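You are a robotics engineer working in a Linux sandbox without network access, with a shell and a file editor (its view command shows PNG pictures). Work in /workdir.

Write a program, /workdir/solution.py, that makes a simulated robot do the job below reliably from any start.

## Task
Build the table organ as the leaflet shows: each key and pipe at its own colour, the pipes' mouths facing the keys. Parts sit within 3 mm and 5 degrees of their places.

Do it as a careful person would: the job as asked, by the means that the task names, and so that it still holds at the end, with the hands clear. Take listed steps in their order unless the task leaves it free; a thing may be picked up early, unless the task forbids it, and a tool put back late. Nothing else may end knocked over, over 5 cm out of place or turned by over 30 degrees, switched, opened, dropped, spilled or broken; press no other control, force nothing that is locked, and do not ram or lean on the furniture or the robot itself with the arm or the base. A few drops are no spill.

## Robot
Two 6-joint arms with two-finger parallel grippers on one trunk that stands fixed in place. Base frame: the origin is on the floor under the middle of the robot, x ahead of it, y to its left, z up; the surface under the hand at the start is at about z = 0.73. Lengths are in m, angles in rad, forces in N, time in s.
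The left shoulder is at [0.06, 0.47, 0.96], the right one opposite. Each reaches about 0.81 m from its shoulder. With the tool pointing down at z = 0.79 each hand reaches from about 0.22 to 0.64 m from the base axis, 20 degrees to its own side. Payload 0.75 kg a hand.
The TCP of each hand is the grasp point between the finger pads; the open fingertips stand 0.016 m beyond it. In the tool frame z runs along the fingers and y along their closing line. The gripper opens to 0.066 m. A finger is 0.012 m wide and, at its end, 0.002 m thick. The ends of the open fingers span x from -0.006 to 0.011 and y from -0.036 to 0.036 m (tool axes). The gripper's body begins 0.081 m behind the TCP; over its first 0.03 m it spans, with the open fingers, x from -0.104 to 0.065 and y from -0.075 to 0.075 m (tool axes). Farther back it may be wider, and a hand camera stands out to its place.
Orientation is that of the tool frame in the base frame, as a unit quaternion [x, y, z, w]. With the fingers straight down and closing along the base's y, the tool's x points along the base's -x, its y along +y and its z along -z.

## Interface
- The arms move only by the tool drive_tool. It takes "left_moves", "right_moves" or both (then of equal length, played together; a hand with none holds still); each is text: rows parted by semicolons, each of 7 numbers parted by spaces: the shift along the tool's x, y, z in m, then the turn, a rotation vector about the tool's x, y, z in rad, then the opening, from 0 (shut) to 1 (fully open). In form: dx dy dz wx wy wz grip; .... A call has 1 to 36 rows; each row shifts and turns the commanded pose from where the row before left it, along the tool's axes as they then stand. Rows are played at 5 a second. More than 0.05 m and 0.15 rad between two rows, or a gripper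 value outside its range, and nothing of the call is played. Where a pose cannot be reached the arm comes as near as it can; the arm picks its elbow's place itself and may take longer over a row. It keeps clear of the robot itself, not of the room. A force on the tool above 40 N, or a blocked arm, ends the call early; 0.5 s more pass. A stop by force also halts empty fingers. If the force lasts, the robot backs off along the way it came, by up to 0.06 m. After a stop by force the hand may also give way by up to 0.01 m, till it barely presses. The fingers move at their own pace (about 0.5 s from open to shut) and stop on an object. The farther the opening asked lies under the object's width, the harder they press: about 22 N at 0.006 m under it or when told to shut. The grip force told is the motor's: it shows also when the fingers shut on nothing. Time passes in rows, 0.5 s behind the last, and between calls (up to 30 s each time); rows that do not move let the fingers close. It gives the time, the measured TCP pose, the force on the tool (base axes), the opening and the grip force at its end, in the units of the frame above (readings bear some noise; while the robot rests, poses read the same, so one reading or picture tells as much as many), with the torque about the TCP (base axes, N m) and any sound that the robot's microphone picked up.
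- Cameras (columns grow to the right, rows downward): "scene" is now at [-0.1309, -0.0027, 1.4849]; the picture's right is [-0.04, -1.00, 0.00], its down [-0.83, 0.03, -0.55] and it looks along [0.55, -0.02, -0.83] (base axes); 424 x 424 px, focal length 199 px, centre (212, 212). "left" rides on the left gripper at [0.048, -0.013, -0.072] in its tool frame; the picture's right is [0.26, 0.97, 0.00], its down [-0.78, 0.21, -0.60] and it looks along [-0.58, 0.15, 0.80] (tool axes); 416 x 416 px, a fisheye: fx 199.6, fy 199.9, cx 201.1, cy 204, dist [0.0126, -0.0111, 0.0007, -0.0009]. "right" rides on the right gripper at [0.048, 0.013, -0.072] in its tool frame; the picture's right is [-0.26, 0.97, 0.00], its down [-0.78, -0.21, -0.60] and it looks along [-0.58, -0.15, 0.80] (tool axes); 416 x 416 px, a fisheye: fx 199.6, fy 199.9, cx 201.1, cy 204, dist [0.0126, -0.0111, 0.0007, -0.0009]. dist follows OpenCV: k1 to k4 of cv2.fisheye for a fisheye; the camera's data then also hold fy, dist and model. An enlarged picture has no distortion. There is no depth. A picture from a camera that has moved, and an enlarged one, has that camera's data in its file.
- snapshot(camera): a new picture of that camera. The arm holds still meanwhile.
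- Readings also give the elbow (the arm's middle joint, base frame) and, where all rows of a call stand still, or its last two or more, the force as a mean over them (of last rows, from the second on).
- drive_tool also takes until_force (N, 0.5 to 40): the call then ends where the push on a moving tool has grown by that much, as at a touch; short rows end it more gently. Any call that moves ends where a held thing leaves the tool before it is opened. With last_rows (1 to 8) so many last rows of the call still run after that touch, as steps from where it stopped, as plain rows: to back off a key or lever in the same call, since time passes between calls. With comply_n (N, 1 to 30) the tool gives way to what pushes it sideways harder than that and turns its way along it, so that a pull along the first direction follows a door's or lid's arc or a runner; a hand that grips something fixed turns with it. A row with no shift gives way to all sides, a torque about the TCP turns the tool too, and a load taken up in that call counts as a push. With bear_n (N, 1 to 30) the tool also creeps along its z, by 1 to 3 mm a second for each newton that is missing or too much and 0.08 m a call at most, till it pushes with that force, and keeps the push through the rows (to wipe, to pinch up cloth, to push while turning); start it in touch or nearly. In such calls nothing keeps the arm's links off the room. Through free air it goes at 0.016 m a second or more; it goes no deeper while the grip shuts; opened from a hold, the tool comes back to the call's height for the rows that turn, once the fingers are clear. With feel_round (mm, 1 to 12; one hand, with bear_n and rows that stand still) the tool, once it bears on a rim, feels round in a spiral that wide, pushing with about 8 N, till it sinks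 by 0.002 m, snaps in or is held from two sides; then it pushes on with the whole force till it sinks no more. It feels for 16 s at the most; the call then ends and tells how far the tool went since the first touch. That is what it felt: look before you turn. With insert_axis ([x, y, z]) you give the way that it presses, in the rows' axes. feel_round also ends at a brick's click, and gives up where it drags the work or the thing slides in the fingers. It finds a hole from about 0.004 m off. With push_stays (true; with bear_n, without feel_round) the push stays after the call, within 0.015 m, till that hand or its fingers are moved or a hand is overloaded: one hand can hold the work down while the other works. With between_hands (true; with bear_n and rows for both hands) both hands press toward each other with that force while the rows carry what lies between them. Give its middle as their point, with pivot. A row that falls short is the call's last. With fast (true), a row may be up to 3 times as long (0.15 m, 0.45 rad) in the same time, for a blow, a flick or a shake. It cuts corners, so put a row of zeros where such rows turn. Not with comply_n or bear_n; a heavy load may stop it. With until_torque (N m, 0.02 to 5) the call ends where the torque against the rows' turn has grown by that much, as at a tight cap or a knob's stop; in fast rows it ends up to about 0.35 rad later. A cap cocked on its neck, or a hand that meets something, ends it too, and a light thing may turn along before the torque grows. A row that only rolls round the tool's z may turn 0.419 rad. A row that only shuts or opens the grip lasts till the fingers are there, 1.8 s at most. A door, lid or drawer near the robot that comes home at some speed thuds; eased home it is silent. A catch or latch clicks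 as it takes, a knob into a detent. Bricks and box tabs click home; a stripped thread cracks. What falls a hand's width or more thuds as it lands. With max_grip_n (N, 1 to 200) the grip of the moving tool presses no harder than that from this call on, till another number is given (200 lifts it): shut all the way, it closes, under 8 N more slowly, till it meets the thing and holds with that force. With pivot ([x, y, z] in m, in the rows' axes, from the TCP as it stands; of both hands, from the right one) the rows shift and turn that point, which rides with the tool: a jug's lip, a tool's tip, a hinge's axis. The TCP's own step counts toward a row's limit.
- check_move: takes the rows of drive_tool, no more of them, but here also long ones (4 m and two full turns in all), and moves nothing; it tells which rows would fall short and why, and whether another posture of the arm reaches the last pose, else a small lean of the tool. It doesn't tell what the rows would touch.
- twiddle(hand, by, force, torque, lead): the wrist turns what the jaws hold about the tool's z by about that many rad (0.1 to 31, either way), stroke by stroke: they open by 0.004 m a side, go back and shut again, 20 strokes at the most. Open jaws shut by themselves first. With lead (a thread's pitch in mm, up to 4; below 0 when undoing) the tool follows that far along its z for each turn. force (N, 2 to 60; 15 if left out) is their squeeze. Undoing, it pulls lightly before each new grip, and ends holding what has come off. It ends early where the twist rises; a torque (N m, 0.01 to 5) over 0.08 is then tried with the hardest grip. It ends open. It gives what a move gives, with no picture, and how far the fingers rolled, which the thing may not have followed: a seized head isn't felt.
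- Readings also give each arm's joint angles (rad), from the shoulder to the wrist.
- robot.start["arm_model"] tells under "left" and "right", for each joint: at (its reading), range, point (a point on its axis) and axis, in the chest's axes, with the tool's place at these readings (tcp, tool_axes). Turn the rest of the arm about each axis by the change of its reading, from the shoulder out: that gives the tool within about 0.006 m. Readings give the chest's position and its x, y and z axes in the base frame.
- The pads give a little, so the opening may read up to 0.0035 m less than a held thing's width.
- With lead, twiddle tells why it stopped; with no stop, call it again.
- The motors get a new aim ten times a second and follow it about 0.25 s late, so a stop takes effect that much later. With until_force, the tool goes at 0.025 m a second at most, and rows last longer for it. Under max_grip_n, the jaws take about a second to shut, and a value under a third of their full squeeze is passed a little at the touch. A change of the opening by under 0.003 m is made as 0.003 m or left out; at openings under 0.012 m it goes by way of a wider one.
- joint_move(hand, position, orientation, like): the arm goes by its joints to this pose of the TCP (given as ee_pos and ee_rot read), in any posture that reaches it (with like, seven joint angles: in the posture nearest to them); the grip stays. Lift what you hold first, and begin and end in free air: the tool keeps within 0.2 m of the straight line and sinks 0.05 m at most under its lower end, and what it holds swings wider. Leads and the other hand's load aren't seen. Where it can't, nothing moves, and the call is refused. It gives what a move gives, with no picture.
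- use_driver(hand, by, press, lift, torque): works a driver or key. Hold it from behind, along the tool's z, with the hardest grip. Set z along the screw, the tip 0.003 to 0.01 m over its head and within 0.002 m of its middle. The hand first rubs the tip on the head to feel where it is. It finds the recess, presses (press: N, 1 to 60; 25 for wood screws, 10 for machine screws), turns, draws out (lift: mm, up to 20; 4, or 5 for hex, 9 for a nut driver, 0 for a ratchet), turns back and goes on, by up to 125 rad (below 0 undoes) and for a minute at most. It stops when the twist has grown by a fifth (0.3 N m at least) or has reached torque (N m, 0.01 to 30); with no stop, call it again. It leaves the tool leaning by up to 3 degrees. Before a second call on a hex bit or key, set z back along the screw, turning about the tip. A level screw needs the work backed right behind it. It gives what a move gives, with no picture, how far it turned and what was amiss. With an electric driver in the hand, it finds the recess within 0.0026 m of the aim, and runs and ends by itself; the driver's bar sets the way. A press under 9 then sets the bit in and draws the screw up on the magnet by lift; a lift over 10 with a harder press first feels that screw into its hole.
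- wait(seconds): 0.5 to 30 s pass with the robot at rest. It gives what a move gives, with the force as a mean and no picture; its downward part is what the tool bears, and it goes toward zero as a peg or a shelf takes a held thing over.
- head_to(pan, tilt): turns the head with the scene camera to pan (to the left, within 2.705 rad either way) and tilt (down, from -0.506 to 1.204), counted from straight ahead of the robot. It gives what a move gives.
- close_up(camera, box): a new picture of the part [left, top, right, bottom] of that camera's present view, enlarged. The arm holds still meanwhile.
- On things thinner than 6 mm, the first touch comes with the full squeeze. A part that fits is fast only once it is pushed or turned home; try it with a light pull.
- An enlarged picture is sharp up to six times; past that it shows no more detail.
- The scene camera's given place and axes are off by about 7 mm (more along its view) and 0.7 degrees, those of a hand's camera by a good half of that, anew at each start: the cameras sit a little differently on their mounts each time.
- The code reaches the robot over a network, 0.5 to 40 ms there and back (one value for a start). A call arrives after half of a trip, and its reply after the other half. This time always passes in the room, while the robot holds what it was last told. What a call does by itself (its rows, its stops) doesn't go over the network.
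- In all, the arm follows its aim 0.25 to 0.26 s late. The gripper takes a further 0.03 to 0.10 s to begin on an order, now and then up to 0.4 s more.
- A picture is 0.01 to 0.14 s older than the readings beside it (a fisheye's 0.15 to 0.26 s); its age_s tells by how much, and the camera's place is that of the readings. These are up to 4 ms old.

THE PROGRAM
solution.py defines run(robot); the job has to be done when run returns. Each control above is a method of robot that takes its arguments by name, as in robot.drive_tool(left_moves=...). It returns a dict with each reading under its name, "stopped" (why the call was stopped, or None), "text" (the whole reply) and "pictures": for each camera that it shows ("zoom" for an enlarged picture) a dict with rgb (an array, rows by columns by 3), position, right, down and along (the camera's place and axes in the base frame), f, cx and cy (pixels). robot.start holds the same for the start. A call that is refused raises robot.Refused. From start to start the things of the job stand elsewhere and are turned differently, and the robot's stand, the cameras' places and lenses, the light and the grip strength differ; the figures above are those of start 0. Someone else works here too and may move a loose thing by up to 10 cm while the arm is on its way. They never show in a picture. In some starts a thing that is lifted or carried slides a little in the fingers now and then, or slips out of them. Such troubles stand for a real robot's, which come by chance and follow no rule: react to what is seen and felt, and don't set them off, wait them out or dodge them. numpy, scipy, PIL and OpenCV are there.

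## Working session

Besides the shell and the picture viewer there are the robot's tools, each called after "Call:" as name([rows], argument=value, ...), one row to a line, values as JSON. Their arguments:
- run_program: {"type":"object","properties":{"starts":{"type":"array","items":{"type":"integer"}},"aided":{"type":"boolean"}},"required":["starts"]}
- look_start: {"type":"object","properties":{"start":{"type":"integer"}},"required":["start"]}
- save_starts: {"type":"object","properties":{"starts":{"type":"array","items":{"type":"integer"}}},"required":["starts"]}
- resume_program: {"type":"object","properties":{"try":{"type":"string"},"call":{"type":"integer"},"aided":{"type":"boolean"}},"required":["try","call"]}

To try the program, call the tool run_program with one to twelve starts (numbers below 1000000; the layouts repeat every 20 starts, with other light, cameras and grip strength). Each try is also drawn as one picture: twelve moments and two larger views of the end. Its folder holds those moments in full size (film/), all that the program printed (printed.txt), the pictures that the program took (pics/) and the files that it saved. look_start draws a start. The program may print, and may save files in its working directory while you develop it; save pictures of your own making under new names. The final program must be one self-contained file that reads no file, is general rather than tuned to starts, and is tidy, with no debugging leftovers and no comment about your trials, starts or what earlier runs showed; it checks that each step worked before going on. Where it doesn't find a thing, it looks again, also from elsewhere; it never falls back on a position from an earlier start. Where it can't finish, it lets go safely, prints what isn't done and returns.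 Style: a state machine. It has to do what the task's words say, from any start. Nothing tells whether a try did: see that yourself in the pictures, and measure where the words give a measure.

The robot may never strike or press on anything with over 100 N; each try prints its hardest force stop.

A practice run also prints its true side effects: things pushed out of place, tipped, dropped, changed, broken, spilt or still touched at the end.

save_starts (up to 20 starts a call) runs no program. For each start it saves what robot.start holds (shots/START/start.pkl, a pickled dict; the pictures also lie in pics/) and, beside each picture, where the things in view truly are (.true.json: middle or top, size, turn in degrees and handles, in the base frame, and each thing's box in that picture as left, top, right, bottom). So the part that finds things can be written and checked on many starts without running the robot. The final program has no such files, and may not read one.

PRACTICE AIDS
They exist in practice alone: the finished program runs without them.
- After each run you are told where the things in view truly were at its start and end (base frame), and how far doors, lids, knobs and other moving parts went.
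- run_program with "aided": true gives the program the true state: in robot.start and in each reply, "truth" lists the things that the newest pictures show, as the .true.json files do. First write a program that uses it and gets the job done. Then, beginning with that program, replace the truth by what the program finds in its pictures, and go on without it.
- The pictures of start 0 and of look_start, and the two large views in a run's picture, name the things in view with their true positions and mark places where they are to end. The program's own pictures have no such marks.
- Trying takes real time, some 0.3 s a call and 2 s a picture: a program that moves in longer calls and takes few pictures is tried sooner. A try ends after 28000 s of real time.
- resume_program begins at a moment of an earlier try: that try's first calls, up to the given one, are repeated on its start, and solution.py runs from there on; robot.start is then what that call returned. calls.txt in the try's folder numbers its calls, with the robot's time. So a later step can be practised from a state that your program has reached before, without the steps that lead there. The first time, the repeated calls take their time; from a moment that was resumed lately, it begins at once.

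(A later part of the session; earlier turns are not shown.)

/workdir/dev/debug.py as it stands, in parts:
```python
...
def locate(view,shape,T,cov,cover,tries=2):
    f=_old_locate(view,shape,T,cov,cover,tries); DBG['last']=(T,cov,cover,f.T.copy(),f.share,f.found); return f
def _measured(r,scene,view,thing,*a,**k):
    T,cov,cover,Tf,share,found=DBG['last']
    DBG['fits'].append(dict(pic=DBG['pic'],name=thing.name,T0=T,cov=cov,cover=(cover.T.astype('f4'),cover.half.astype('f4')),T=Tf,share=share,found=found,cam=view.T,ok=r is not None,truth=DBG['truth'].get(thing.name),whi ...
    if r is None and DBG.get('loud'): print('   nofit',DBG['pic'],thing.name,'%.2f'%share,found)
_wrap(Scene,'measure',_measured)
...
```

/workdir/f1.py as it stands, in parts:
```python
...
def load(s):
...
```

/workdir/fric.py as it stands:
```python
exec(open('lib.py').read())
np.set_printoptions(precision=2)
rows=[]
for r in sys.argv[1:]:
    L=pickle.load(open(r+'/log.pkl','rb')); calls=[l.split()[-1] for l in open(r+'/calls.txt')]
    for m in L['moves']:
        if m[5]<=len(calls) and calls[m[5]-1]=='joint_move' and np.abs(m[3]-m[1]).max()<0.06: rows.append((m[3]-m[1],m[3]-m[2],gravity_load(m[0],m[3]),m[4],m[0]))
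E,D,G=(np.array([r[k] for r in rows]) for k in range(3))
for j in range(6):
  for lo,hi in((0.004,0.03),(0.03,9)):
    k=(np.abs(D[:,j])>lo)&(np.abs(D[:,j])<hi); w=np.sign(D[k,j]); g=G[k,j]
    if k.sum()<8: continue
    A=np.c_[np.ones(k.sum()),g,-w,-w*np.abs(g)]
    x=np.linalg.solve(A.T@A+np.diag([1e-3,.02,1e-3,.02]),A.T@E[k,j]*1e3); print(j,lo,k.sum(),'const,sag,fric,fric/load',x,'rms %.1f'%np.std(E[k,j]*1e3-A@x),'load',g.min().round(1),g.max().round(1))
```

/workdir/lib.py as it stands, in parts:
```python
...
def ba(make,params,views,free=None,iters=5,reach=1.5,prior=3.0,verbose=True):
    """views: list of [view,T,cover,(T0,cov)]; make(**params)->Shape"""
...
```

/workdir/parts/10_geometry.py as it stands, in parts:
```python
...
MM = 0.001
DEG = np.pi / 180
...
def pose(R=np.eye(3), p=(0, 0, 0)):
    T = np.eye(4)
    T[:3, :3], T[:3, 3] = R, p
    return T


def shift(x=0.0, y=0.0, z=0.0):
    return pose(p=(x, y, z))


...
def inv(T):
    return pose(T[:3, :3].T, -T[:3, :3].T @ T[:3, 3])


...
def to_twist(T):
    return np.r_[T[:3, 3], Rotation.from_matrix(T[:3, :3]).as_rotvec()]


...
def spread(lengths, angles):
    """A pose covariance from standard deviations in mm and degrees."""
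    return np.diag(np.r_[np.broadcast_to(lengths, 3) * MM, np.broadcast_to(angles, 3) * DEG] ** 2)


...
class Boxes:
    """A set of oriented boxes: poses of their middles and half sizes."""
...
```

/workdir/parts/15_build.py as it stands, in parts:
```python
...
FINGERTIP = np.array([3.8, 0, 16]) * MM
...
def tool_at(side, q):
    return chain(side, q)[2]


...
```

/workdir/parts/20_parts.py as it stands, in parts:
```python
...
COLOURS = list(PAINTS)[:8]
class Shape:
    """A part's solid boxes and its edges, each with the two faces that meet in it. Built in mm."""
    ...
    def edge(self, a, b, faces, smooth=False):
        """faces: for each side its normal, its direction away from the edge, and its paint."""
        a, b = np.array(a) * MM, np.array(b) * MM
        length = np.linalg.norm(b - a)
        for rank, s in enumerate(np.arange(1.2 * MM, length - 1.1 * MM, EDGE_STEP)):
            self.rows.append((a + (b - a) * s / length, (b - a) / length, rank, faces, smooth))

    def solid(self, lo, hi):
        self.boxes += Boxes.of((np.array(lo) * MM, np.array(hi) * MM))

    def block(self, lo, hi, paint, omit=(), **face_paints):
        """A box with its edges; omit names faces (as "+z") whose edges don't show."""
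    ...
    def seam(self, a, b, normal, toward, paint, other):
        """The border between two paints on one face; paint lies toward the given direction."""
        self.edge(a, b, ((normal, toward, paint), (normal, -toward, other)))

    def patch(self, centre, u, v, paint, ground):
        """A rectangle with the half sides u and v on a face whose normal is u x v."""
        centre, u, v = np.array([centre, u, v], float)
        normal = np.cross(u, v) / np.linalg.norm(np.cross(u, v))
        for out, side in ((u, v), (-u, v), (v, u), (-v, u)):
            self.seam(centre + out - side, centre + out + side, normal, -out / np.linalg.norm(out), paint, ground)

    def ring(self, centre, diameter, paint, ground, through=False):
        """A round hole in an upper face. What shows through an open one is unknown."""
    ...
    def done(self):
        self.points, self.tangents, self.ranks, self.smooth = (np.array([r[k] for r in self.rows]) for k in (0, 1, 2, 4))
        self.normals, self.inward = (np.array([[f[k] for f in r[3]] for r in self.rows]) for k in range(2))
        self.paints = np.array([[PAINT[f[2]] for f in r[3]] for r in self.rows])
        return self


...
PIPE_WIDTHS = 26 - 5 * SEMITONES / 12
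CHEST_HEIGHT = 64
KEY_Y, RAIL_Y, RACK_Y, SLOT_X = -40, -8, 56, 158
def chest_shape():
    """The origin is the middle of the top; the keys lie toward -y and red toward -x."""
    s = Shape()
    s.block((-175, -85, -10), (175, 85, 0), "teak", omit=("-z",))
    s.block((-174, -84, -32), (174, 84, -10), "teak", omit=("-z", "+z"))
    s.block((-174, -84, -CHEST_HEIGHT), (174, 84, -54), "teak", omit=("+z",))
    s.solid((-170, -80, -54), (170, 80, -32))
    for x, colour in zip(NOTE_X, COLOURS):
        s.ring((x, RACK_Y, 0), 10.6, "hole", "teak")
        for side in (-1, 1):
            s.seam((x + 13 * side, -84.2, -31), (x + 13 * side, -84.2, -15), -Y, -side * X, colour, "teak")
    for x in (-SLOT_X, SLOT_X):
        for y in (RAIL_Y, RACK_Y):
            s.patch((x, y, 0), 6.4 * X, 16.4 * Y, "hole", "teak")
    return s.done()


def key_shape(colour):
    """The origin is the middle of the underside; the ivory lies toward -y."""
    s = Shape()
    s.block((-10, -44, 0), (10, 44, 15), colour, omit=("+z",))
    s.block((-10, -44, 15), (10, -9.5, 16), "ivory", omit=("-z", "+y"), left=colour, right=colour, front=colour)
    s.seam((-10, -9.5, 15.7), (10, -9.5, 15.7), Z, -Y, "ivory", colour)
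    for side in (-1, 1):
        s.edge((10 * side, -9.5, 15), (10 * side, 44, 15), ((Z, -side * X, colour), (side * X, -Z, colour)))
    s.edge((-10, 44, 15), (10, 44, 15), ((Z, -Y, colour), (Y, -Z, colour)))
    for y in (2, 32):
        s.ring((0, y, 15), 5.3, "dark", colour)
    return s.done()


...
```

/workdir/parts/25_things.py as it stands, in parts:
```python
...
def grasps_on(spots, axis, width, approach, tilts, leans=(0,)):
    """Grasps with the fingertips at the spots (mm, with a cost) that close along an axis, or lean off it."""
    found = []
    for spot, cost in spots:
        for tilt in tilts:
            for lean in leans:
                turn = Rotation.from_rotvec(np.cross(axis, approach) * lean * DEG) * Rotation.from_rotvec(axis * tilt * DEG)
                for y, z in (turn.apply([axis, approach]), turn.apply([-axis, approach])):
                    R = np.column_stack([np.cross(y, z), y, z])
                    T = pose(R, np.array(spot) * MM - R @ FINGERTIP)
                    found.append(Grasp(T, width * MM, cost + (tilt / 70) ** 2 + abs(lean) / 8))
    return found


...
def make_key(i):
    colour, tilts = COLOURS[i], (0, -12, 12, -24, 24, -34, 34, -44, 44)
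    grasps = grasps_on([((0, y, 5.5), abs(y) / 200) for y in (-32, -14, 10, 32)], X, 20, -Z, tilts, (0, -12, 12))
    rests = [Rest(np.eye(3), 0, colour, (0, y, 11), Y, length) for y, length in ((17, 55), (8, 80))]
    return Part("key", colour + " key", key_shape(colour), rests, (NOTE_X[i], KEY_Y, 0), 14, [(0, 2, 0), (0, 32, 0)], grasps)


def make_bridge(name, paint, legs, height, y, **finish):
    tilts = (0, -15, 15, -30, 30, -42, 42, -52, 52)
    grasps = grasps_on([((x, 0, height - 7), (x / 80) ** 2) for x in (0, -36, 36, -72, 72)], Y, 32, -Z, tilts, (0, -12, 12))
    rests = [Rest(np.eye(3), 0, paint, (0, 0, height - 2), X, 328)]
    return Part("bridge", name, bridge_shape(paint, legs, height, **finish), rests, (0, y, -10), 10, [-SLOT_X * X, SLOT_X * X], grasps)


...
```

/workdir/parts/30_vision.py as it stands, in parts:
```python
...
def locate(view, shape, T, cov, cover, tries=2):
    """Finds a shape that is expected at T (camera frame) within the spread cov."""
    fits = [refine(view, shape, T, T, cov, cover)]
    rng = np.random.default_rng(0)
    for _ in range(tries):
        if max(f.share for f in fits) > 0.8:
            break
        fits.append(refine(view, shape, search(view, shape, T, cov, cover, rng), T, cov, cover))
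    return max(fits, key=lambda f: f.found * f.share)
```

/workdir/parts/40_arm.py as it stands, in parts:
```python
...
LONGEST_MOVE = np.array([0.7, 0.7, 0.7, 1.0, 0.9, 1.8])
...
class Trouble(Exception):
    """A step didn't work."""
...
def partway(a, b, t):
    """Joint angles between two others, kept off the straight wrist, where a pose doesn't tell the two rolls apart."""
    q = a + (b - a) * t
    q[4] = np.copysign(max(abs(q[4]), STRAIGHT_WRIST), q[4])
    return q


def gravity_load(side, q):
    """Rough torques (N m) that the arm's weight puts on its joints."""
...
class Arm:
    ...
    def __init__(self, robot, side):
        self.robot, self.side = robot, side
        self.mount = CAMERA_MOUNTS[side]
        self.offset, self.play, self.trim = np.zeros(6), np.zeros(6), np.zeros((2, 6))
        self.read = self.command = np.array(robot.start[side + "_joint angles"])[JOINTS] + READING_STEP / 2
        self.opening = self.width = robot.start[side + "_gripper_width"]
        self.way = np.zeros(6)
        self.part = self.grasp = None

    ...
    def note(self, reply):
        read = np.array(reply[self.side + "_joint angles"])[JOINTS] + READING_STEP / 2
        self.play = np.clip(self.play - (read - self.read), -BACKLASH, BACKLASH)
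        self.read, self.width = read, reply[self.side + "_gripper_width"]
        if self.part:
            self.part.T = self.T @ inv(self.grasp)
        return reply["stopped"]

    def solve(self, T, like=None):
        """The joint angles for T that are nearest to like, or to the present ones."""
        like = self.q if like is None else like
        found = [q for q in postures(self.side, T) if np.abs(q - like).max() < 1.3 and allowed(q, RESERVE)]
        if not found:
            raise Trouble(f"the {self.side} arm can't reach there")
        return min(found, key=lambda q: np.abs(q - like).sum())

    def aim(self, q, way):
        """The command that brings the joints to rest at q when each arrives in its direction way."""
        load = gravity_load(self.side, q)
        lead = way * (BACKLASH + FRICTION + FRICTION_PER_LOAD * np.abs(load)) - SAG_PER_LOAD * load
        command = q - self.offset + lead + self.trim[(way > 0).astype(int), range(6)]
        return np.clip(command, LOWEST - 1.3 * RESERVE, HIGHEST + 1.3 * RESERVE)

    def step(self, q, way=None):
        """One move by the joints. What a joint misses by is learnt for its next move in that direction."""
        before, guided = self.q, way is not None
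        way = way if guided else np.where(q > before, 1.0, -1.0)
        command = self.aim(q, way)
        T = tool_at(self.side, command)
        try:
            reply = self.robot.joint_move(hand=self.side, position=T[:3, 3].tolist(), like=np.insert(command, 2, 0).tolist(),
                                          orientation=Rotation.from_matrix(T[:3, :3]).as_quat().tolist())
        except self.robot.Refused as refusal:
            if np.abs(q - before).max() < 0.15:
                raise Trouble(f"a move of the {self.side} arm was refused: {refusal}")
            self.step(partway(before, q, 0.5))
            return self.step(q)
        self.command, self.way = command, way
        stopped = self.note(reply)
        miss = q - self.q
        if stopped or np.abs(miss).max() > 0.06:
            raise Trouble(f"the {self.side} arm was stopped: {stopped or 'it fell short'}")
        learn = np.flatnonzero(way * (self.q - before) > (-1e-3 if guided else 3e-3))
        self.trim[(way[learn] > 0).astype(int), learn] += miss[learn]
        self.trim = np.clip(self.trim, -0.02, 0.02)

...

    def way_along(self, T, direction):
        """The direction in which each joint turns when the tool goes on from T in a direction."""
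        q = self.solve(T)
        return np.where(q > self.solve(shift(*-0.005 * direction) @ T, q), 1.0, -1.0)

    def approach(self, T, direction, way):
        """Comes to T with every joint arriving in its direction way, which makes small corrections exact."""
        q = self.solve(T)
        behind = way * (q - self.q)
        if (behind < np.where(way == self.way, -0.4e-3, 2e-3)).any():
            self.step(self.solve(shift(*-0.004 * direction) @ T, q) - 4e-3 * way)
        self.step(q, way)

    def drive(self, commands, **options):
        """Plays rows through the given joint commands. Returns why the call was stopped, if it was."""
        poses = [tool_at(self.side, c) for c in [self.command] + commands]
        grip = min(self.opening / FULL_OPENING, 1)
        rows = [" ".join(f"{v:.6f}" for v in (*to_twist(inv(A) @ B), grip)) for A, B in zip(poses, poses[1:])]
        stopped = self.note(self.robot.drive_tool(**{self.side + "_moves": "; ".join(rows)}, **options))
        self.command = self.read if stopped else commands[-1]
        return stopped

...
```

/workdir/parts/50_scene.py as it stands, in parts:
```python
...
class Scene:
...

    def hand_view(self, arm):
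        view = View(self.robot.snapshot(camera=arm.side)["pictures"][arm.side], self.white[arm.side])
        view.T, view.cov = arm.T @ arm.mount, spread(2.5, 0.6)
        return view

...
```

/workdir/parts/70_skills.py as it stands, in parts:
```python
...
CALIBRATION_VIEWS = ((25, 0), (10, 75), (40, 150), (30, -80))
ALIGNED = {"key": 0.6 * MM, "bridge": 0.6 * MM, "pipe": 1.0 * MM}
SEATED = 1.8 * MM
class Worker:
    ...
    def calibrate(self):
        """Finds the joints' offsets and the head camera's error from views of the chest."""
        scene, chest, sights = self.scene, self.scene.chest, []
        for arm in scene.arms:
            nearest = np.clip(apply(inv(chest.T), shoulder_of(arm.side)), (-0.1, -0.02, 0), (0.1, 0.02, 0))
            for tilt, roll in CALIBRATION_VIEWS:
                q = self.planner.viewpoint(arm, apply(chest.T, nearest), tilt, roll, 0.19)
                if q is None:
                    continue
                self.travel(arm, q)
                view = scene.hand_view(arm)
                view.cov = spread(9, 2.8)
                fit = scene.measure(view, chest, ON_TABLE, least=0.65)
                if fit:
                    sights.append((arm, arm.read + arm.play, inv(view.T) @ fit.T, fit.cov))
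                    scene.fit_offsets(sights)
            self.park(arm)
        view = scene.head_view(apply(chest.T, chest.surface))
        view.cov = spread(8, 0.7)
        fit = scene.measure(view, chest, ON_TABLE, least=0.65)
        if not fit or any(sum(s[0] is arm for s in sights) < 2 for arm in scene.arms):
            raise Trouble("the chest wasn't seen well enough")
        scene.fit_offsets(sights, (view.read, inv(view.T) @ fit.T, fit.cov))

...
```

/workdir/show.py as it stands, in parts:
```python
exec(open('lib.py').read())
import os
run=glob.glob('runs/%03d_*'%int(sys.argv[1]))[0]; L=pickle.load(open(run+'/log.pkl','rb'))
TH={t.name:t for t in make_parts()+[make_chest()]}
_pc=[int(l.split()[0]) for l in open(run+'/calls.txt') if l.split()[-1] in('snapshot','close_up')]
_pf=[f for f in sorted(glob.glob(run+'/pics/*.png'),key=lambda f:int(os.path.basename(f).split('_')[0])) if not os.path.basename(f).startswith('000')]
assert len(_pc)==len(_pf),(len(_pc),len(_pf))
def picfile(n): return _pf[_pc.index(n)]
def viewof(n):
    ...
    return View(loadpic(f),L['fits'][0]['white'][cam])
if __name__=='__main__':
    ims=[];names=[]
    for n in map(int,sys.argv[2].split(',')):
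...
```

View /workdir/tmp/show.png

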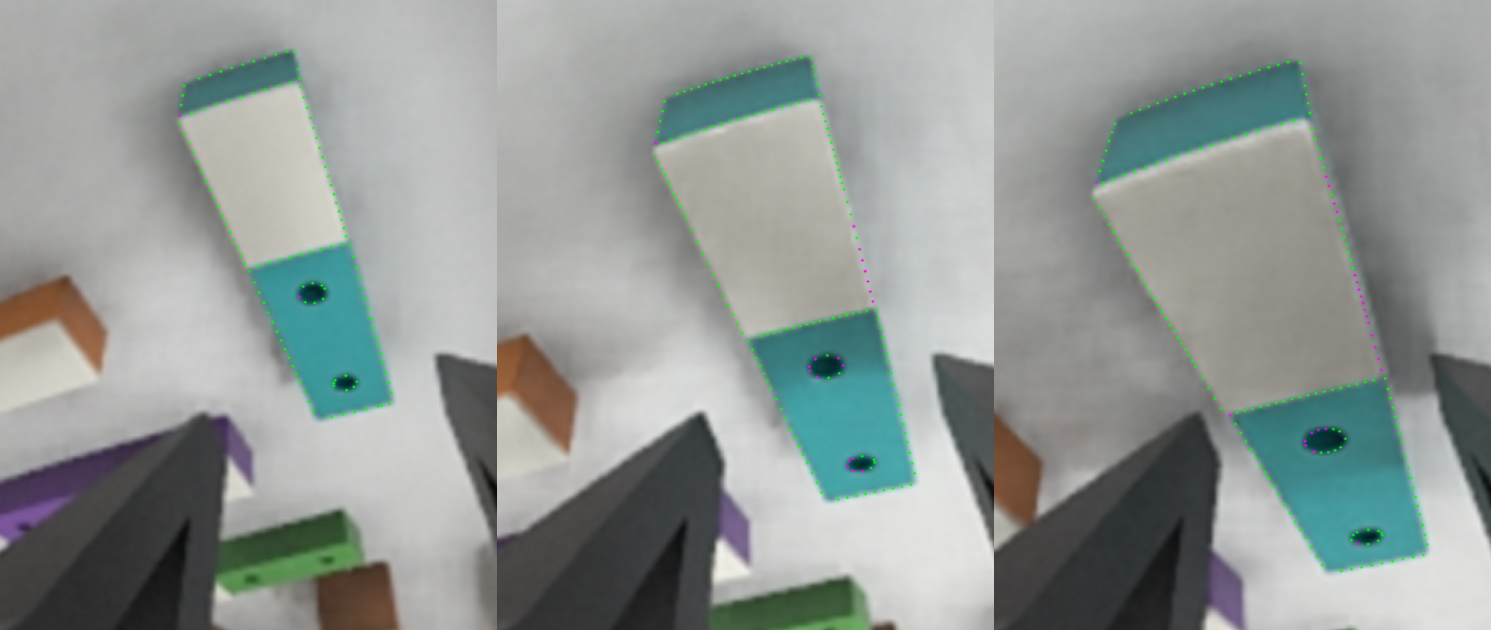

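```bash
cd /workdir && python - <<'P'
f='parts/20_parts.py'; s=open(f).read()
a=s.index('    s.block((-10, -44, 0), (10, 44, 15), colour'); b=s.index('    return s.done()',a)
s=s[:a]+'''    s.block((-10, -44, 0), (10, 44, 14.5), colour, omit=("+z",))
    s.block((-10, -45, 14.5), (10, -10, 16), "ivory", omit=("-z", "+y"), left=colour, right=colour, front=colour)
    s.seam((-10, -10, 16), (10, -10, 16), Z, -Y, "ivory", colour)
    for side in (-1, 1):
        s.edge((10 * side, -10, 14.5), (10 * side, 44, 14.5), ((Z, -side * X, colour), (side * X, -Z, colour)))
    s.edge((-10, 44, 14.5), (10, 44, 14.5), ((Z, -Y, colour), (Y, -Z, colour)))
    for y in (2, 32):
        s.ring((0, y, 14.5), 5.5, "dark", colour)
'''+s[b:]
open(f,'w').write(s)
f='parts/25_things.py'; s=open(f).read()
s=s.replace('''                    T = pose(R, np.array(spot) * MM - R @ FINGERTIP)''','''                    corner = 5.2 * abs(np.sin(tilt * DEG)) + width / 2 * abs(np.sin(lean * DEG))
                    T = pose(R, (spot - corner * np.array(approach)) * MM - R @ FINGERTIP)''')
s=s.replace('"""Grasps with the fingertips at the spots (mm, with a cost) that close along an axis, or lean off it."""','"""Grasps that close along an axis, or lean off it, with the fingertips as deep as the spots (mm, with a cost)."""')
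s=s.replace("((0, y, 5.5), abs(y) / 200)","((0, y, 4.5), abs(y) / 200)").replace("(x, 0, height - 7)","(x, 0, height - 11)")
open(f,'w').write(s)
f='parts/40_arm.py'; s=open(f).read()
a=s.index('    def step(self'); b=s.index('    def way_along')
s=s[:a]+'''    def move(self, q, way=None):
        """One move by the joints, toward q."""
        before = self.q
        way = np.where(q > before, 1.0, -1.0) if way is None else way
        command = self.aim(q, way)
        T = tool_at(self.side, command)
        try:
            reply = self.robot.joint_move(hand=self.side, position=T[:3, 3].tolist(), like=np.insert(command, 2, 0).tolist(),
                                          orientation=Rotation.from_matrix(T[:3, :3]).as_quat().tolist())
        except self.robot.Refused as refusal:
            if np.abs(q - before).max() < 0.15:
                raise Trouble(f"a move of the {self.side} arm was refused: {refusal}")
            self.move(partway(before, q, 0.5))
            return self.move(q)
        self.command, self.way, self.settled = command, way, False
        stopped = self.note(reply)
        if stopped or np.abs(q - self.q).max() > 0.08:
            raise Trouble(f"the {self.side} arm was stopped: {stopped or 'it fell short'}")

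    def settle(self):
        if not self.settled:
            self.note(self.robot.wait(seconds=0.5))
            self.settled = True

    def step(self, q, way=None):
        """Moves to q and comes to rest. What a joint misses by is learnt for its next move in that direction."""
        before = self.q
        self.move(q, way)
        self.settle()
        learn = np.flatnonzero(self.way * (self.q - before) > (3e-3 if way is None else -1e-3))
        self.trim[(self.way[learn] > 0).astype(int), learn] += (q - self.q)[learn]
        self.trim = np.clip(self.trim, -0.02, 0.02)

    def follow(self, path):
        for q in path:
            start = self.q
            count = max(1, int(np.ceil(np.abs((q - start) / LONGEST_MOVE).max())))
            for k in range(1, count):
                self.move(partway(start, q, k / count))
            self.move(q)

'''+s[b:]
s=s.replace("self.step(self.solve(shift(*-0.004 * direction) @ T, q) - 4e-3 * way)","self.move(self.solve(shift(*-0.004 * direction) @ T, q) - 4e-3 * way)")
s=s.replace("self.way = np.zeros(6)\n","self.way, self.settled = np.zeros(6), True\n")
s=s.replace("        self.command = self.read if stopped else commands[-1]\n","        self.command, self.settled = self.read if stopped else commands[-1], False\n")
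open(f,'w').write(s)
f='parts/50_scene.py'; s=open(f).read()
s=s.replace('''    def hand_view(self, arm):
''','''    def hand_view(self, arm):
        arm.settle()
''')
open(f,'w').write(s)
f='parts/70_skills.py'; s=open(f).read()
s=s.replace("""                view = scene.hand_view(arm)
                view.cov = spread(9, 2.8)""","""                view = scene.hand_view(arm)
                view.cov = spread(9, 2.8)""")
open(f,'w').write(s)
s=open('fric.py').read()
s=s.replace("""    for m in L['moves']:
        if m[5]<=len(calls) and calls[m[5]-1]=='joint_move' and np.abs(m[3]-m[1]).max()<0.06: rows.append((m[3]-m[1],m[3]-m[2],gravity_load(m[0],m[3]),m[4],m[0]))""","""    for p,m in zip(L['moves'],L['moves'][1:]):
        if m[5]<=len(calls) and calls[m[5]-1]=='wait' and calls[p[5]-1]=='joint_move' and p[0]==m[0] and np.abs(m[3]-m[1]).max()<0.06: rows.append((m[3]-m[1],m[3]-p[2],gravity_load(m[0],m[3]),m[4],m[0],m[3]-m[2]))""")
s+="print('settling rms',np.std([r[5] for r in rows],0)*1e3)\n"
open('fric.py','w').write(s)
P
./build.sh dev/job1.py dev/debug.py
```

```text
(no output)
```

Call:
run_program(starts=[5], aided=true)

```text
start 5: the program ran to its end; ended at 179 s after 203 calls; force stops 0; side effects: none; picture: runs/013_start5/film.png
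truly, at the start (base frame, m): organ wind chest middle [0.493, -0.05, 0.769], turned -90.0 degrees; black key rail middle [0.265, -0.043, 0.748], turned -96.0 degrees; pipe rack board middle [0.352, -0.054, 0.75], turned -98.0 degrees; red organ key middle [0.494, -0.343, 0.738], turned -112.0 degrees; orange organ key middle [0.376, -0.391, 0.738], turned -99.0 degrees; yellow organ key middle [0.425, -0.525, 0.738], turned -41.0 degrees; green organ key middle [0.359, -0.256, 0.738], turned 88.0 degrees; teal organ key middle [0.282, -0.376, 0.738], turned -8.0 degrees; blue organ key middle [0.49, -0.453, 0.738], turned 179.0 degrees; purple organ key middle [0.369, -0.327, 0.738], turned -97.0 degrees; pink organ key middle [0.469, -0.266, 0.738], turned 78.0 degrees; red lipped organ pipe middle [0.455, 0.23, 0.841], turned -88.0 degrees; orange lipped organ pipe middle [0.467, 0.346, 0.833], turned -110.0 degrees; yellow lipped organ pipe middle [0.449, 0.172, 0.825], turned -91.0 degrees; green lipped organ pipe middle [0.461, 0.287, 0.821], turned -76.0 degrees; teal lipped organ pipe middle [0.389, 0.295, 0.815], turned -102.0 degrees
truly, at the end (base frame, m): organ wind chest middle [0.493, -0.05, 0.769], turned -90.0 degrees; black key rail middle [0.265, -0.043, 0.748], turned -96.0 degrees; pipe rack board middle [0.352, -0.054, 0.75], turned -98.0 degrees; red organ key middle [0.494, -0.343, 0.738], turned -112.0 degrees; orange organ key middle [0.376, -0.391, 0.738], turned -99.0 degrees; yellow organ key middle [0.425, -0.525, 0.738], turned -41.0 degrees; green organ key middle [0.359, -0.256, 0.738], turned 88.0 degrees; teal organ key middle [0.453, -0.068, 0.804], turned -90.0 degrees; blue organ key middle [0.453, -0.104, 0.804], turned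 -91.0 degrees; purple organ key middle [0.454, -0.139, 0.804], turned -91.0 degrees; pink organ key middle [0.469, -0.266, 0.738], turned 78.0 degrees; red lipped organ pipe middle [0.455, 0.23, 0.841], turned -88.0 degrees; orange lipped organ pipe middle [0.467, 0.346, 0.833], turned -110.0 degrees; yellow lipped organ pipe middle [0.449, 0.172, 0.825], turned -91.0 degrees; green lipped organ pipe middle [0.461, 0.287, 0.821], turned -76.0 degrees; teal lipped organ pipe middle [0.389, 0.295, 0.815], turned -102.0 degrees
joint_move it found no way there; nothing moved
   nofit 74 teal key 0.00 0
   74 [-2.9 -3.1 34.6] [-2.9 -3.1 36.5] rot [3.7 0.1 0.1] 0.87 0.87 0.98 0.00 true [-3. -4. 37.]
   nofit 79 teal key 1.00 8
   79 [-0.4  0.6 21.8] [-0.6  0.6 21.9] rot [0.2 0.1 0.5] 0.88 0.87 0.99 1.00 true [-0. -0. 25.]
   nofit 84 teal key 1.00 8
   84 [ 0.6  1.1 16.8] [ 0.5  1.1 17. ] rot [0.5 0.  0.1] 0.81 0.82 0.99 1.00 true [ 1.  1. 20.]
   nofit 89 teal key 1.00 8
   89 [-0.1 -0.7 17.3] [-0.1 -0.7 17.3] rot [ 0.1 -0.3 -0.1] 0.76 0.82 0.99 1.00 true [ 0. -1. 20.]
   nofit 94 teal key 1.00 8
   94 [-0.2 -0.5 16.4] [-0.  -0.5 16.1] rot [-0.5  0.2 -0.2] 0.84 0.87 0.99 1.00 true [ 0. -1. 19.]
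   nofit 98 teal key 0.00 0
   98 [ 0.2  0.6 -1.2] [ 0.2  0.6 -1.1] rot [ 0.1 -0.1 -0. ] 0.88 0.85 0.99 0.00 true [0. 0. 2.]
[100 96s] blue key: right tip[ 0. 10.  5.] z[ 0.  0. -1.] x[-0. -1. -0.] q[0.  0.6 1.8 0.  0.8 1.6] gap16 cost0.05
  closed [119] w18.8 off [ 0.5 -0.1 -0.7 -0.5  0.4 -0.2]
  next [122] right tip[-0. 10.  5.] z[-0. -0. -1.] x[-0. -1.  0.] q[0.7 0.9 1.  0.  1.3 0.7] gap6 cost0.21
   129 [-0.4 -1.3 35. ] [-0.3 -1.3 34.6] rot [-0.7  0.5 -0.1] 0.77 0.97 0.99 0.80 true [-0. -2. 39.]
   134 [ 0.9 -0.8 20.3] [ 0.9 -0.8 20.3] rot [ 0.1 -0.6 -0.1] 0.77 0.97 0.99 0.82 true [ 1. -2. 24.]
   138 [ 1.7 -0.2 14.6] [ 1.7 -0.2 14.4] rot [-0.5 -0.  -0.1] 0.77 0.99 1.00 0.79 true [ 2. -1. 18.]
   143 [-1.7  0.9 19.8] [-1.7  0.9 20. ] rot [ 0.4  0.  -0. ] 0.76 0.99 0.99 0.77 true [-1.  0. 23.]
   147 [ 0.1 -0.2 16.4] [ 0.1 -0.2 16.4] rot [-0.  0. -0.] 0.76 0.99 0.99 0.77 true [-0. -1. 20.]
   151 [ 0.6  0.3 -0.5] [ 0.9  0.3 -1.2] rot [-1.3 -3.7 -0.4] 0.90 0.98 0.99 0.95 true [-0.  0.  3.]
[153 138s] purple key: right tip[  0. -14.   5.] z[ 0.  0. -1.] x[-0. -1. -0.] q[0.4 0.4 2.2 0.  0.5 0.6] gap16 cost0.12
  closed [168] w18.8 off [-0.7  0.1  1.1  0.2 -0.6 -0.2]
  next [171] right tip[ -0. -13.   3.] z[ 0.  0. -1.] x[-0. -1. -0.] q[ 0.7  0.7  1.3 -0.   1.1  0.7] gap6 cost0.21
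   177 [-0.8 -0.5 38.2] [-0.7 -0.5 38.5] rot [ 0.7 -0.8 -0.2] 0.87 1.00 0.99 0.95 true [ 0.  0. 41.]
   182 [ 2.5 -1.  18.7] [ 2.7 -1.  18.6] rot [-0.2 -0.2 -0.4] 0.89 0.98 0.99 0.89 true [ 3. -1. 21.]
   187 [ 0.9  0.7 17. ] [ 0.9  0.7 16.9] rot [-0.1 -0.1 -0. ] 0.86 1.00 0.99 0.92 true [ 1.  1. 20.]
   192 [ 0.1  0.  16. ] [ 0.1  0.  16. ] rot [ 0.2 -0.2  0. ] 0.85 0.98 0.99 0.89 true [ 1.  0. 19.]
   196 [ 0.1  1.7 -1.9] [-0.   1.7 -1.5] rot [ 0.8 -0.1  0.2] 0.82 1.00 0.99 0.74 true [0. 1. 2.]
real 158s cpu 16s
```

```bash
cd /workdir && head -12 runs/013_start5/printed.txt | cut -c1-330; python fric.py runs/013_start5; python show.py 13 146,147,150,151,191,195 3; cat shots/5/pics/000_scene.true.json | python -c "
import json,sys
d=json.load(sys.stdin); d=d if isinstance(d,list) else d.get('things',d)
for x in d[:5]: print({k:v for k,v in x.items() if k!='box'})"
```

```text
calibrated [48] [array([-7., -4., -2., 10., -5., -4.]), array([ -5.,   5.,  -4.,  10., -21.,  14.])] [array([-3.3, -2.1, -3.5,  2.1, -0.6,  5.4]), array([ 0.1, -1. , -3.2, -4.2,  2.1,  1.7])] [  2.6   6.3   7.1 -13.2   3.4   0.1] [498.35 -49.45] -90.0
[51 54s] teal key: right tip[ 0. 10.  7.] z[ 0.   0.6 -0.8] x[-0.  -0.8 -0.6] q[-0.   0.4  2.6 -1.7 -0.6  0.2] gap16 cost0.28
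  closed [64] w18.8 off [ 0.3 -0.1  0.4 -0.2  0.3  0.3]
  next [67] right tip[-0. 10.  7.] z[ 0.   0.6 -0.8] x[-0.  -0.8 -0.6] q[ 0.9  0.7  1.4 -0.7  0.8  1.4] gap6 cost0.16
  REFUSED 69 joint_move it found no way there; nothing moved
   nofit 74 teal key 0.00 0
   74 [-2.9 -3.1 34.6] [-2.9 -3.1 36.5] rot [3.7 0.1 0.1] 0.87 0.87 0.98 0.00 true [-3. -4. 37.]
   nofit 79 teal key 1.00 8
   79 [-0.4  0.6 21.8] [-0.6  0.6 21.9] rot [0.2 0.1 0.5] 0.88 0.87 0.99 1.00 true [-0. -0. 25.]
   nofit 84 teal key 1.00 8
   84 [ 0.6  1.1 16.8] [ 0.5  1.1 17. ] rot [0.5 0.  0.1] 0.81 0.82 0.99 1.00 true [ 1.  1. 20.]
   nofit 89 teal key 1.00 8
0 0.004 15 const,sag,fric,fric/load [0.18 0.   1.5  0.  ] rms 1.3 load 0.0 0.0
1 0.004 17 const,sag,fric,fric/load [-0.53  0.62  0.53 -0.62] rms 1.7 load 6.0 9.7
1 0.03 11 const,sag,fric,fric/load [4.75 2.3  2.67 1.39] rms 1.6 load 4.2 9.7
2 0.004 16 const,sag,fric,fric/load [ 42.75  -9.48 -39.51  11.99] rms 2.1 load 0.6 3.9
2 0.03 9 const,sag,fric,fric/load [ 2.    0.87 10.02 -0.68] rms 2.9 load 2.8 4.0
3 0.004 17 const,sag,fric,fric/load [ -0.33  21.58   4.38 -14.2 ] rms 3.7 load -0.0 0.4
3 0.03 9 const,sag,fric,fric/load [-1.35  8.03  4.79 -3.21] rms 4.2 load -0.2 0.4
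4 0.004 17 const,sag,fric,fric/load [0.9  0.59 2.17 0.87] rms 2.8 load -0.0 0.5
4 0.03 11 const,sag,fric,fric/load [2.62 3.92 4.87 1.47] rms 3.0 load 0.1 0.6
5 0.004 14 const,sag,fric,fric/load [-1.17 -0.05  2.78 -0.33] rms 3.3 load -0.0 0.0
5 0.03 10 const,sag,fric,fric/load [  0.95 -16.25   0.54  19.52] rms 6.6 load -0.1 0.1
settling rms [0.72 1.32 1.92 1.93 1.23 1.21]
{'name': 'organ wind chest', 'centre': [0.493, -0.05, 0.769], 'size': [0.35, 0.17, 0.078], 'yaw': -90.0, 'tilt': 0, 'foot_top_z': [0.73, 0.808]}
{'name': 'black key rail', 'centre': [0.265, -0.043, 0.748], 'size': [0.328, 0.032, 0.037], 'yaw': -96.0, 'tilt': 0, 'foot_top_z': [0.73, 0.767]}
{'name': 'pipe rack board', 'centre': [0.352, -0.054, 0.75], 'size': [0.328, 0.032, 0.04], 'yaw': -98.0, 'tilt': 0, 'foot_top_z': [0.73, 0.77]}
{'name': 'red organ key', 'centre': [0.494, -0.343, 0.738], 'size': [0.02, 0.088, 0.016], 'yaw': -112.0, 'tilt': 0, 'foot_top_z': [0.73, 0.746]}
{'name': 'orange organ key', 'centre': [0.376, -0.391, 0.738], 'size': [0.02, 0.088, 0.016], 'yaw': -99.0, 'tilt': 0, 'foot_top_z': [0.73, 0.746]}
```

View /workdir/tmp/show.png

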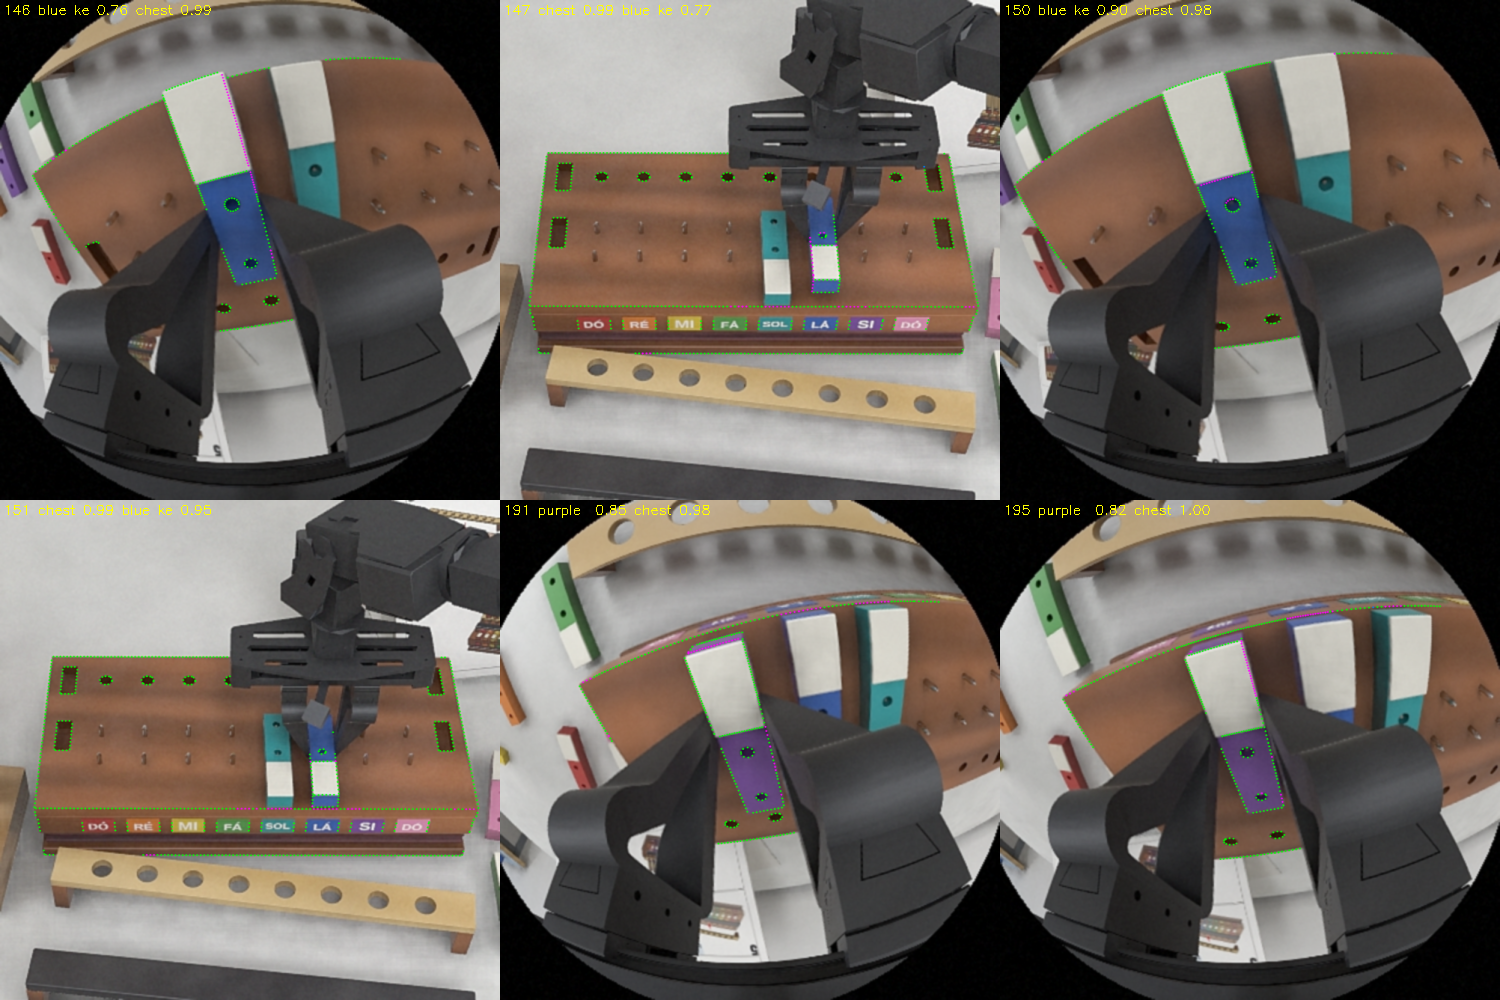

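```bash
cd /workdir && cat > t9.py <<'P'
import sys; sys.argv=['',13]
exec(open('show.py').read().split("if __name__")[0])
np.set_printoptions(precision=1)
def mkc(wy=85,lid=10,bx=174,by=84,b1=32,b2=54,H=64,lx=174,ly=84,hy=56,hd=10.6,sx=158,sy0=-8,sy1=56,sw=6.4,sl=16.4,pitch=36,lab=13):
    s = Shape()
    s.block((-175, -wy, -lid), (175, wy, 0), "teak", omit=("-z",))
    s.block((-bx, -by, -b1), (bx, by, -lid), "teak", omit=("-z", "+z"))
    s.block((-lx, -ly, -H), (lx, ly, -b2), "teak", omit=("+z",))
    s.solid((-170, -80, -b2), (170, 80, -b1))
    for x, colour in zip((np.arange(8)-3.5)*pitch, COLOURS):
        s.ring((x, hy, 0), hd, "hole", "teak")
        for side in (-1, 1):
            s.seam((x + lab * side, -by-.2, -31), (x + lab * side, -by-.2, -15), -Y, -side * X, colour, "teak")
    for x in (-sx, sx):
        for y in (sy0, sy1):
            s.patch((x, y, 0), sw * X, sl * Y, "hole", "teak")
    return s.done()
V=[[viewof(f['pic']),f['T'],Boxes(*f['cover']),(f['T'],spread(5,1))] for f in L['fits'] if f['name']=='chest' and f['ok'] and f['share']>.8]
import inspect
P={k:p.default for k,p in inspect.signature(mkc).parameters.items()}
for nm,VV in (('hand',[v for v in V if v[0].dist is not None]),('head',[v for v in V if v[0].dist is None][:6]),('all',V[:28])):
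    print(nm,len(VV)); ba(mkc,P,VV,iters=3,reach=2)
def mk(w=10,body=14.5,top=16,seam=-10,front=-45,wi=10,h1=2,h2=32,d=5.5,back=44,colour='teal'):
    s = Shape()
    s.block((-w, -44, 0), (w, back, body), colour, omit=("+z",))
    s.block((-wi, front, body), (wi, seam, top), "ivory", omit=("-z", "+y"), left=colour, right=colour, front=colour)
    s.seam((-wi, seam, top), (wi, seam, top), Z, -Y, "ivory", colour)
    for side in (-1, 1):
        s.edge((w * side, -10, body), (w * side, back, body), ((Z, -side * X, colour), (side * X, -Z, colour)))
    s.edge((-w, back, body), (w, back, body), ((Z, -Y, colour), (Y, -Z, colour)))
    for y in (h1, h2): s.ring((0, y, body), d, "dark", colour)
    return s.done()
for c in('teal','blue','purple'):
  V=[]
  for f in L['fits']:
    if f['name']==c+' key' and f['ok'] and f['found']>80:
        v=viewof(f['pic']); V.append([v,f['T'],Boxes(*f['cover']),(f['T'],spread(5,1))])
  P=dict(w=10,body=14.5,top=16,seam=-10,front=-45,wi=10,h1=2,h2=32,d=5.5); print(c,len(V))
  for r in(3,1.5): P=ba(lambda **k:mk(colour=c,**k),P,V,iters=3,reach=r,verbose=r<2)
P
python t9.py
```

```text
hand 22
wy=84.89(0.08) lid=10.00(3.00) bx=174.54(0.51) by=84.54(0.10) b1=32.00(3.00) b2=54.00(3.00) H=64.17(2.35) lx=173.85(3.00) ly=83.94(0.53) hy=56.01(0.08) hd=10.28(0.08) sx=158.09(0.06) sy0=-7.95(0.10) sy1=55.98(0.14) sw=6.38(0.04) sl=16.34(0.07) pitch=36.01(0.03) lab=13.22(0.06) rms 0.178 n 4573
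head 6
wy=84.84(0.24) lid=10.00(3.00) bx=174.22(0.19) by=85.12(0.49) b1=32.00(3.00) b2=54.00(3.00) H=64.15(1.85) lx=174.55(0.47) ly=83.94(1.33) hy=56.01(0.17) hd=10.43(0.13) sx=158.04(0.06) sy0=-7.99(0.13) sy1=56.00(0.20) sw=6.42(0.05) sl=16.33(0.10) pitch=36.01(0.03) lab=13.12(0.05) rms 0.161 n 1934
all 28
wy=84.91(0.07) lid=10.00(3.00) bx=174.43(0.07) by=84.63(0.09) b1=32.00(3.00) b2=54.00(3.00) H=64.10(0.17) lx=174.52(0.11) ly=83.98(0.11) hy=56.07(0.06) hd=10.35(0.06) sx=158.06(0.03) sy0=-7.96(0.06) sy1=56.04(0.08) sw=6.40(0.02) sl=16.35(0.04) pitch=36.03(0.01) lab=13.16(0.02) rms 0.177 n 9092
teal 10
w=9.99(0.07) body=13.87(0.22) top=15.74(0.18) seam=-10.03(0.26) front=-45.05(0.12) wi=9.99(0.08) h1=2.13(0.28) h2=32.07(0.21) d=5.59(0.13) rms 0.155 n 1146
blue 11
w=10.04(0.14) body=14.71(1.46) top=16.16(1.46) seam=-10.10(0.74) front=-44.57(1.18) wi=10.21(0.14) h1=1.97(0.57) h2=32.15(0.18) d=5.81(0.09) rms 0.132 n 1529
purple 9
w=10.03(0.04) body=14.95(0.53) top=16.91(0.55) seam=-10.34(0.26) front=-44.45(0.14) wi=9.94(0.07) h1=1.83(0.17) h2=31.98(0.13) d=5.71(0.07) rms 0.116 n 1155
```

```bash
cd /workdir && python - <<'P'
f='parts/20_parts.py'; s=open(f).read()
s=s.replace("14.5","14").replace("(-10, -45, 14)","(-10, -44.8, 14)").replace("(0, y, 14), 5.5","(0, y, 14), 5.7")
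s=s.replace("CHEST_HEIGHT = 64","CHEST_HEIGHT = 66")
s=s.replace("(-174, -84, -32), (174, 84, -10)","(-174.4, -84.5, -32), (174.4, 84.5, -10)").replace("(-174, -84, -CHEST_HEIGHT), (174, 84, -54)","(-174.4, -84, -64), (174.4, 84, -54)").replace("-84.2","-84.7").replace("10.6","10.4").replace("13 * side","13.15 * side")
open(f,'w').write(s)
f='parts/25_things.py'; s=open(f).read()
s=s.replace("KEY_Y, 0), 14,","KEY_Y, 0), 12,")
open(f,'w').write(s)
f='parts/30_vision.py'; s=open(f).read()
s=s.replace("if max(f.share for f in fits) > 0.8:","if max(f.share for f in fits) > 0.88:")
open(f,'w').write(s)
f='parts/70_skills.py'; s=open(f).read()
s=s.replace('"key": 0.6 * MM','"key": 0.9 * MM')
open(f,'w').write(s)
P
sed -i 's/^TODO=.*/TODO=[0,8,9,10,17]/' dev/job1.py; sed -i "s/if r is None and DBG.get('loud')/if r is None and DBG.get('loud') and found>=20/" dev/debug.py; ./build.sh dev/job1.py dev/debug.py
cat > t8.py <<'P'
import sys; sys.argv=['',13]
exec(open('show.py').read().split("if __name__")[0])
np.set_printoptions(precision=1)
for f in L['fits']:
    if 'key' in f['name'] and f['pic']>52 and 'zoom' not in picfile(f['pic']):
        v=viewof(f['pic']); t=time.time(); g=locate(v,TH[f['name']].shape,f['T0'],f['cov'],Boxes(*f['cover']),3); print(f['pic'],'%.2f>%.2f'%(f['share'],g.share),to_twist(inv(f['T'])@g.T)/np.r_[[MM]*3,[DEG]*3],'%.2f'%(time.time()-t),end=' | ')
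P
python t8.py
```

```text
57 0.90>0.90 [ 0.   0.   0.2  0.4 -0.  -0. ] 0.05 | 60 0.87>0.88 [0.  0.  0.3 0.5 0.1 0. ] 0.16 | 63 0.90>0.91 [-0.  -0.   0.4  0.5  0.  -0. ] 0.01 | 67 0.75>0.83 [-0.   0.   0.3  0.5 -0.1  0. ] 0.17 | 73 0.87>0.84 [0.  0.2 0.1 0.6 0.1 0.1] 0.18 | 78 0.88>0.84 [0.  0.1 0.1 0.5 0.  0.1] 0.18 | 83 0.81>0.80 [0.1 0.2 0.1 0.5 0.  0. ] 0.17 | 88 0.76>0.74 [0.1 0.2 0.1 0.5 0.1 0.1] 0.17 | 93 0.84>0.82 [ 0.   0.1  0.1  0.5 -0.   0.1] 0.18 | 97 0.88>0.89 [ 0.   0.1  0.2  0.5 -0.1  0.1] 0.02 | 106 0.93>1.00 [ 0.1  0.5 -0.5  0.3 -0.1 -0. ] 0.01 | 110 0.85>0.80 [ 0.5  1.2 -1.5  1.1 -0.   0.2] 0.17 | 114 0.75>0.77 [-0.1 -0.1  0.6  0.  -0.1 -0.1] 0.21 | 118 0.77>0.77 [-0.1 -0.1  0.6  0.1 -0.1 -0.1] 0.19 | 122 0.68>0.68 [-0.  -0.1  0.6  0.1  0.1 -0. ] 0.17 | 128 0.77>0.77 [ 0.  -0.1  0.6  0.2 -0.7 -0.1] 0.18 | 133 0.77>0.95 [ 0.6 -0.4  1.3 -1.1 -4.2 -0.4] 0.02 | 137 0.77>0.95 [ 0.5 -0.4  1.3 -1.1 -3.9 -0.4] 0.02 | 142 0.76>0.93 [ 0.6 -0.4  1.3 -1.1 -4.1 -0.4] 0.02 | 146 0.76>0.93 [ 0.5 -0.4  1.3 -1.2 -4.  -0.4] 0.14 | 150 0.90>0.94 [-0.2 -0.1  0.4  0.4  0.8 -0. ] 0.02 | 159 0.91>0.91 [-0.  -0.1  0.5  0.2 -0.  -0.1] 0.01 | 163 0.99>0.99 [-0.  -0.2  0.6  0.2  0.  -0. ] 0.01 | 167 0.90>0.89 [ 0.   0.   0.3  0.4 -0.  -0. ] 0.02 | 171 0.79>0.79 [ 0.   0.   0.3  0.4  0.  -0. ] 0.18 | 176 0.87>0.88 [ 0.   0.   0.3  0.4 -0.1 -0. ] 0.02 | 181 0.89>0.88 [ 0.   0.   0.3  0.4 -0.  -0. ] 0.02 | 186 0.86>0.87 [ 0.   0.   0.3  0.4 -0.1 -0. ] 0.18 | 191 0.85>0.85 [ 0.   0.   0.3  0.4 -0.1 -0. ] 0.18 | 195 0.82>0.86 [-0.  -0.2  0.5  0.3 -0.2 -0.1] 0.17 | 
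```

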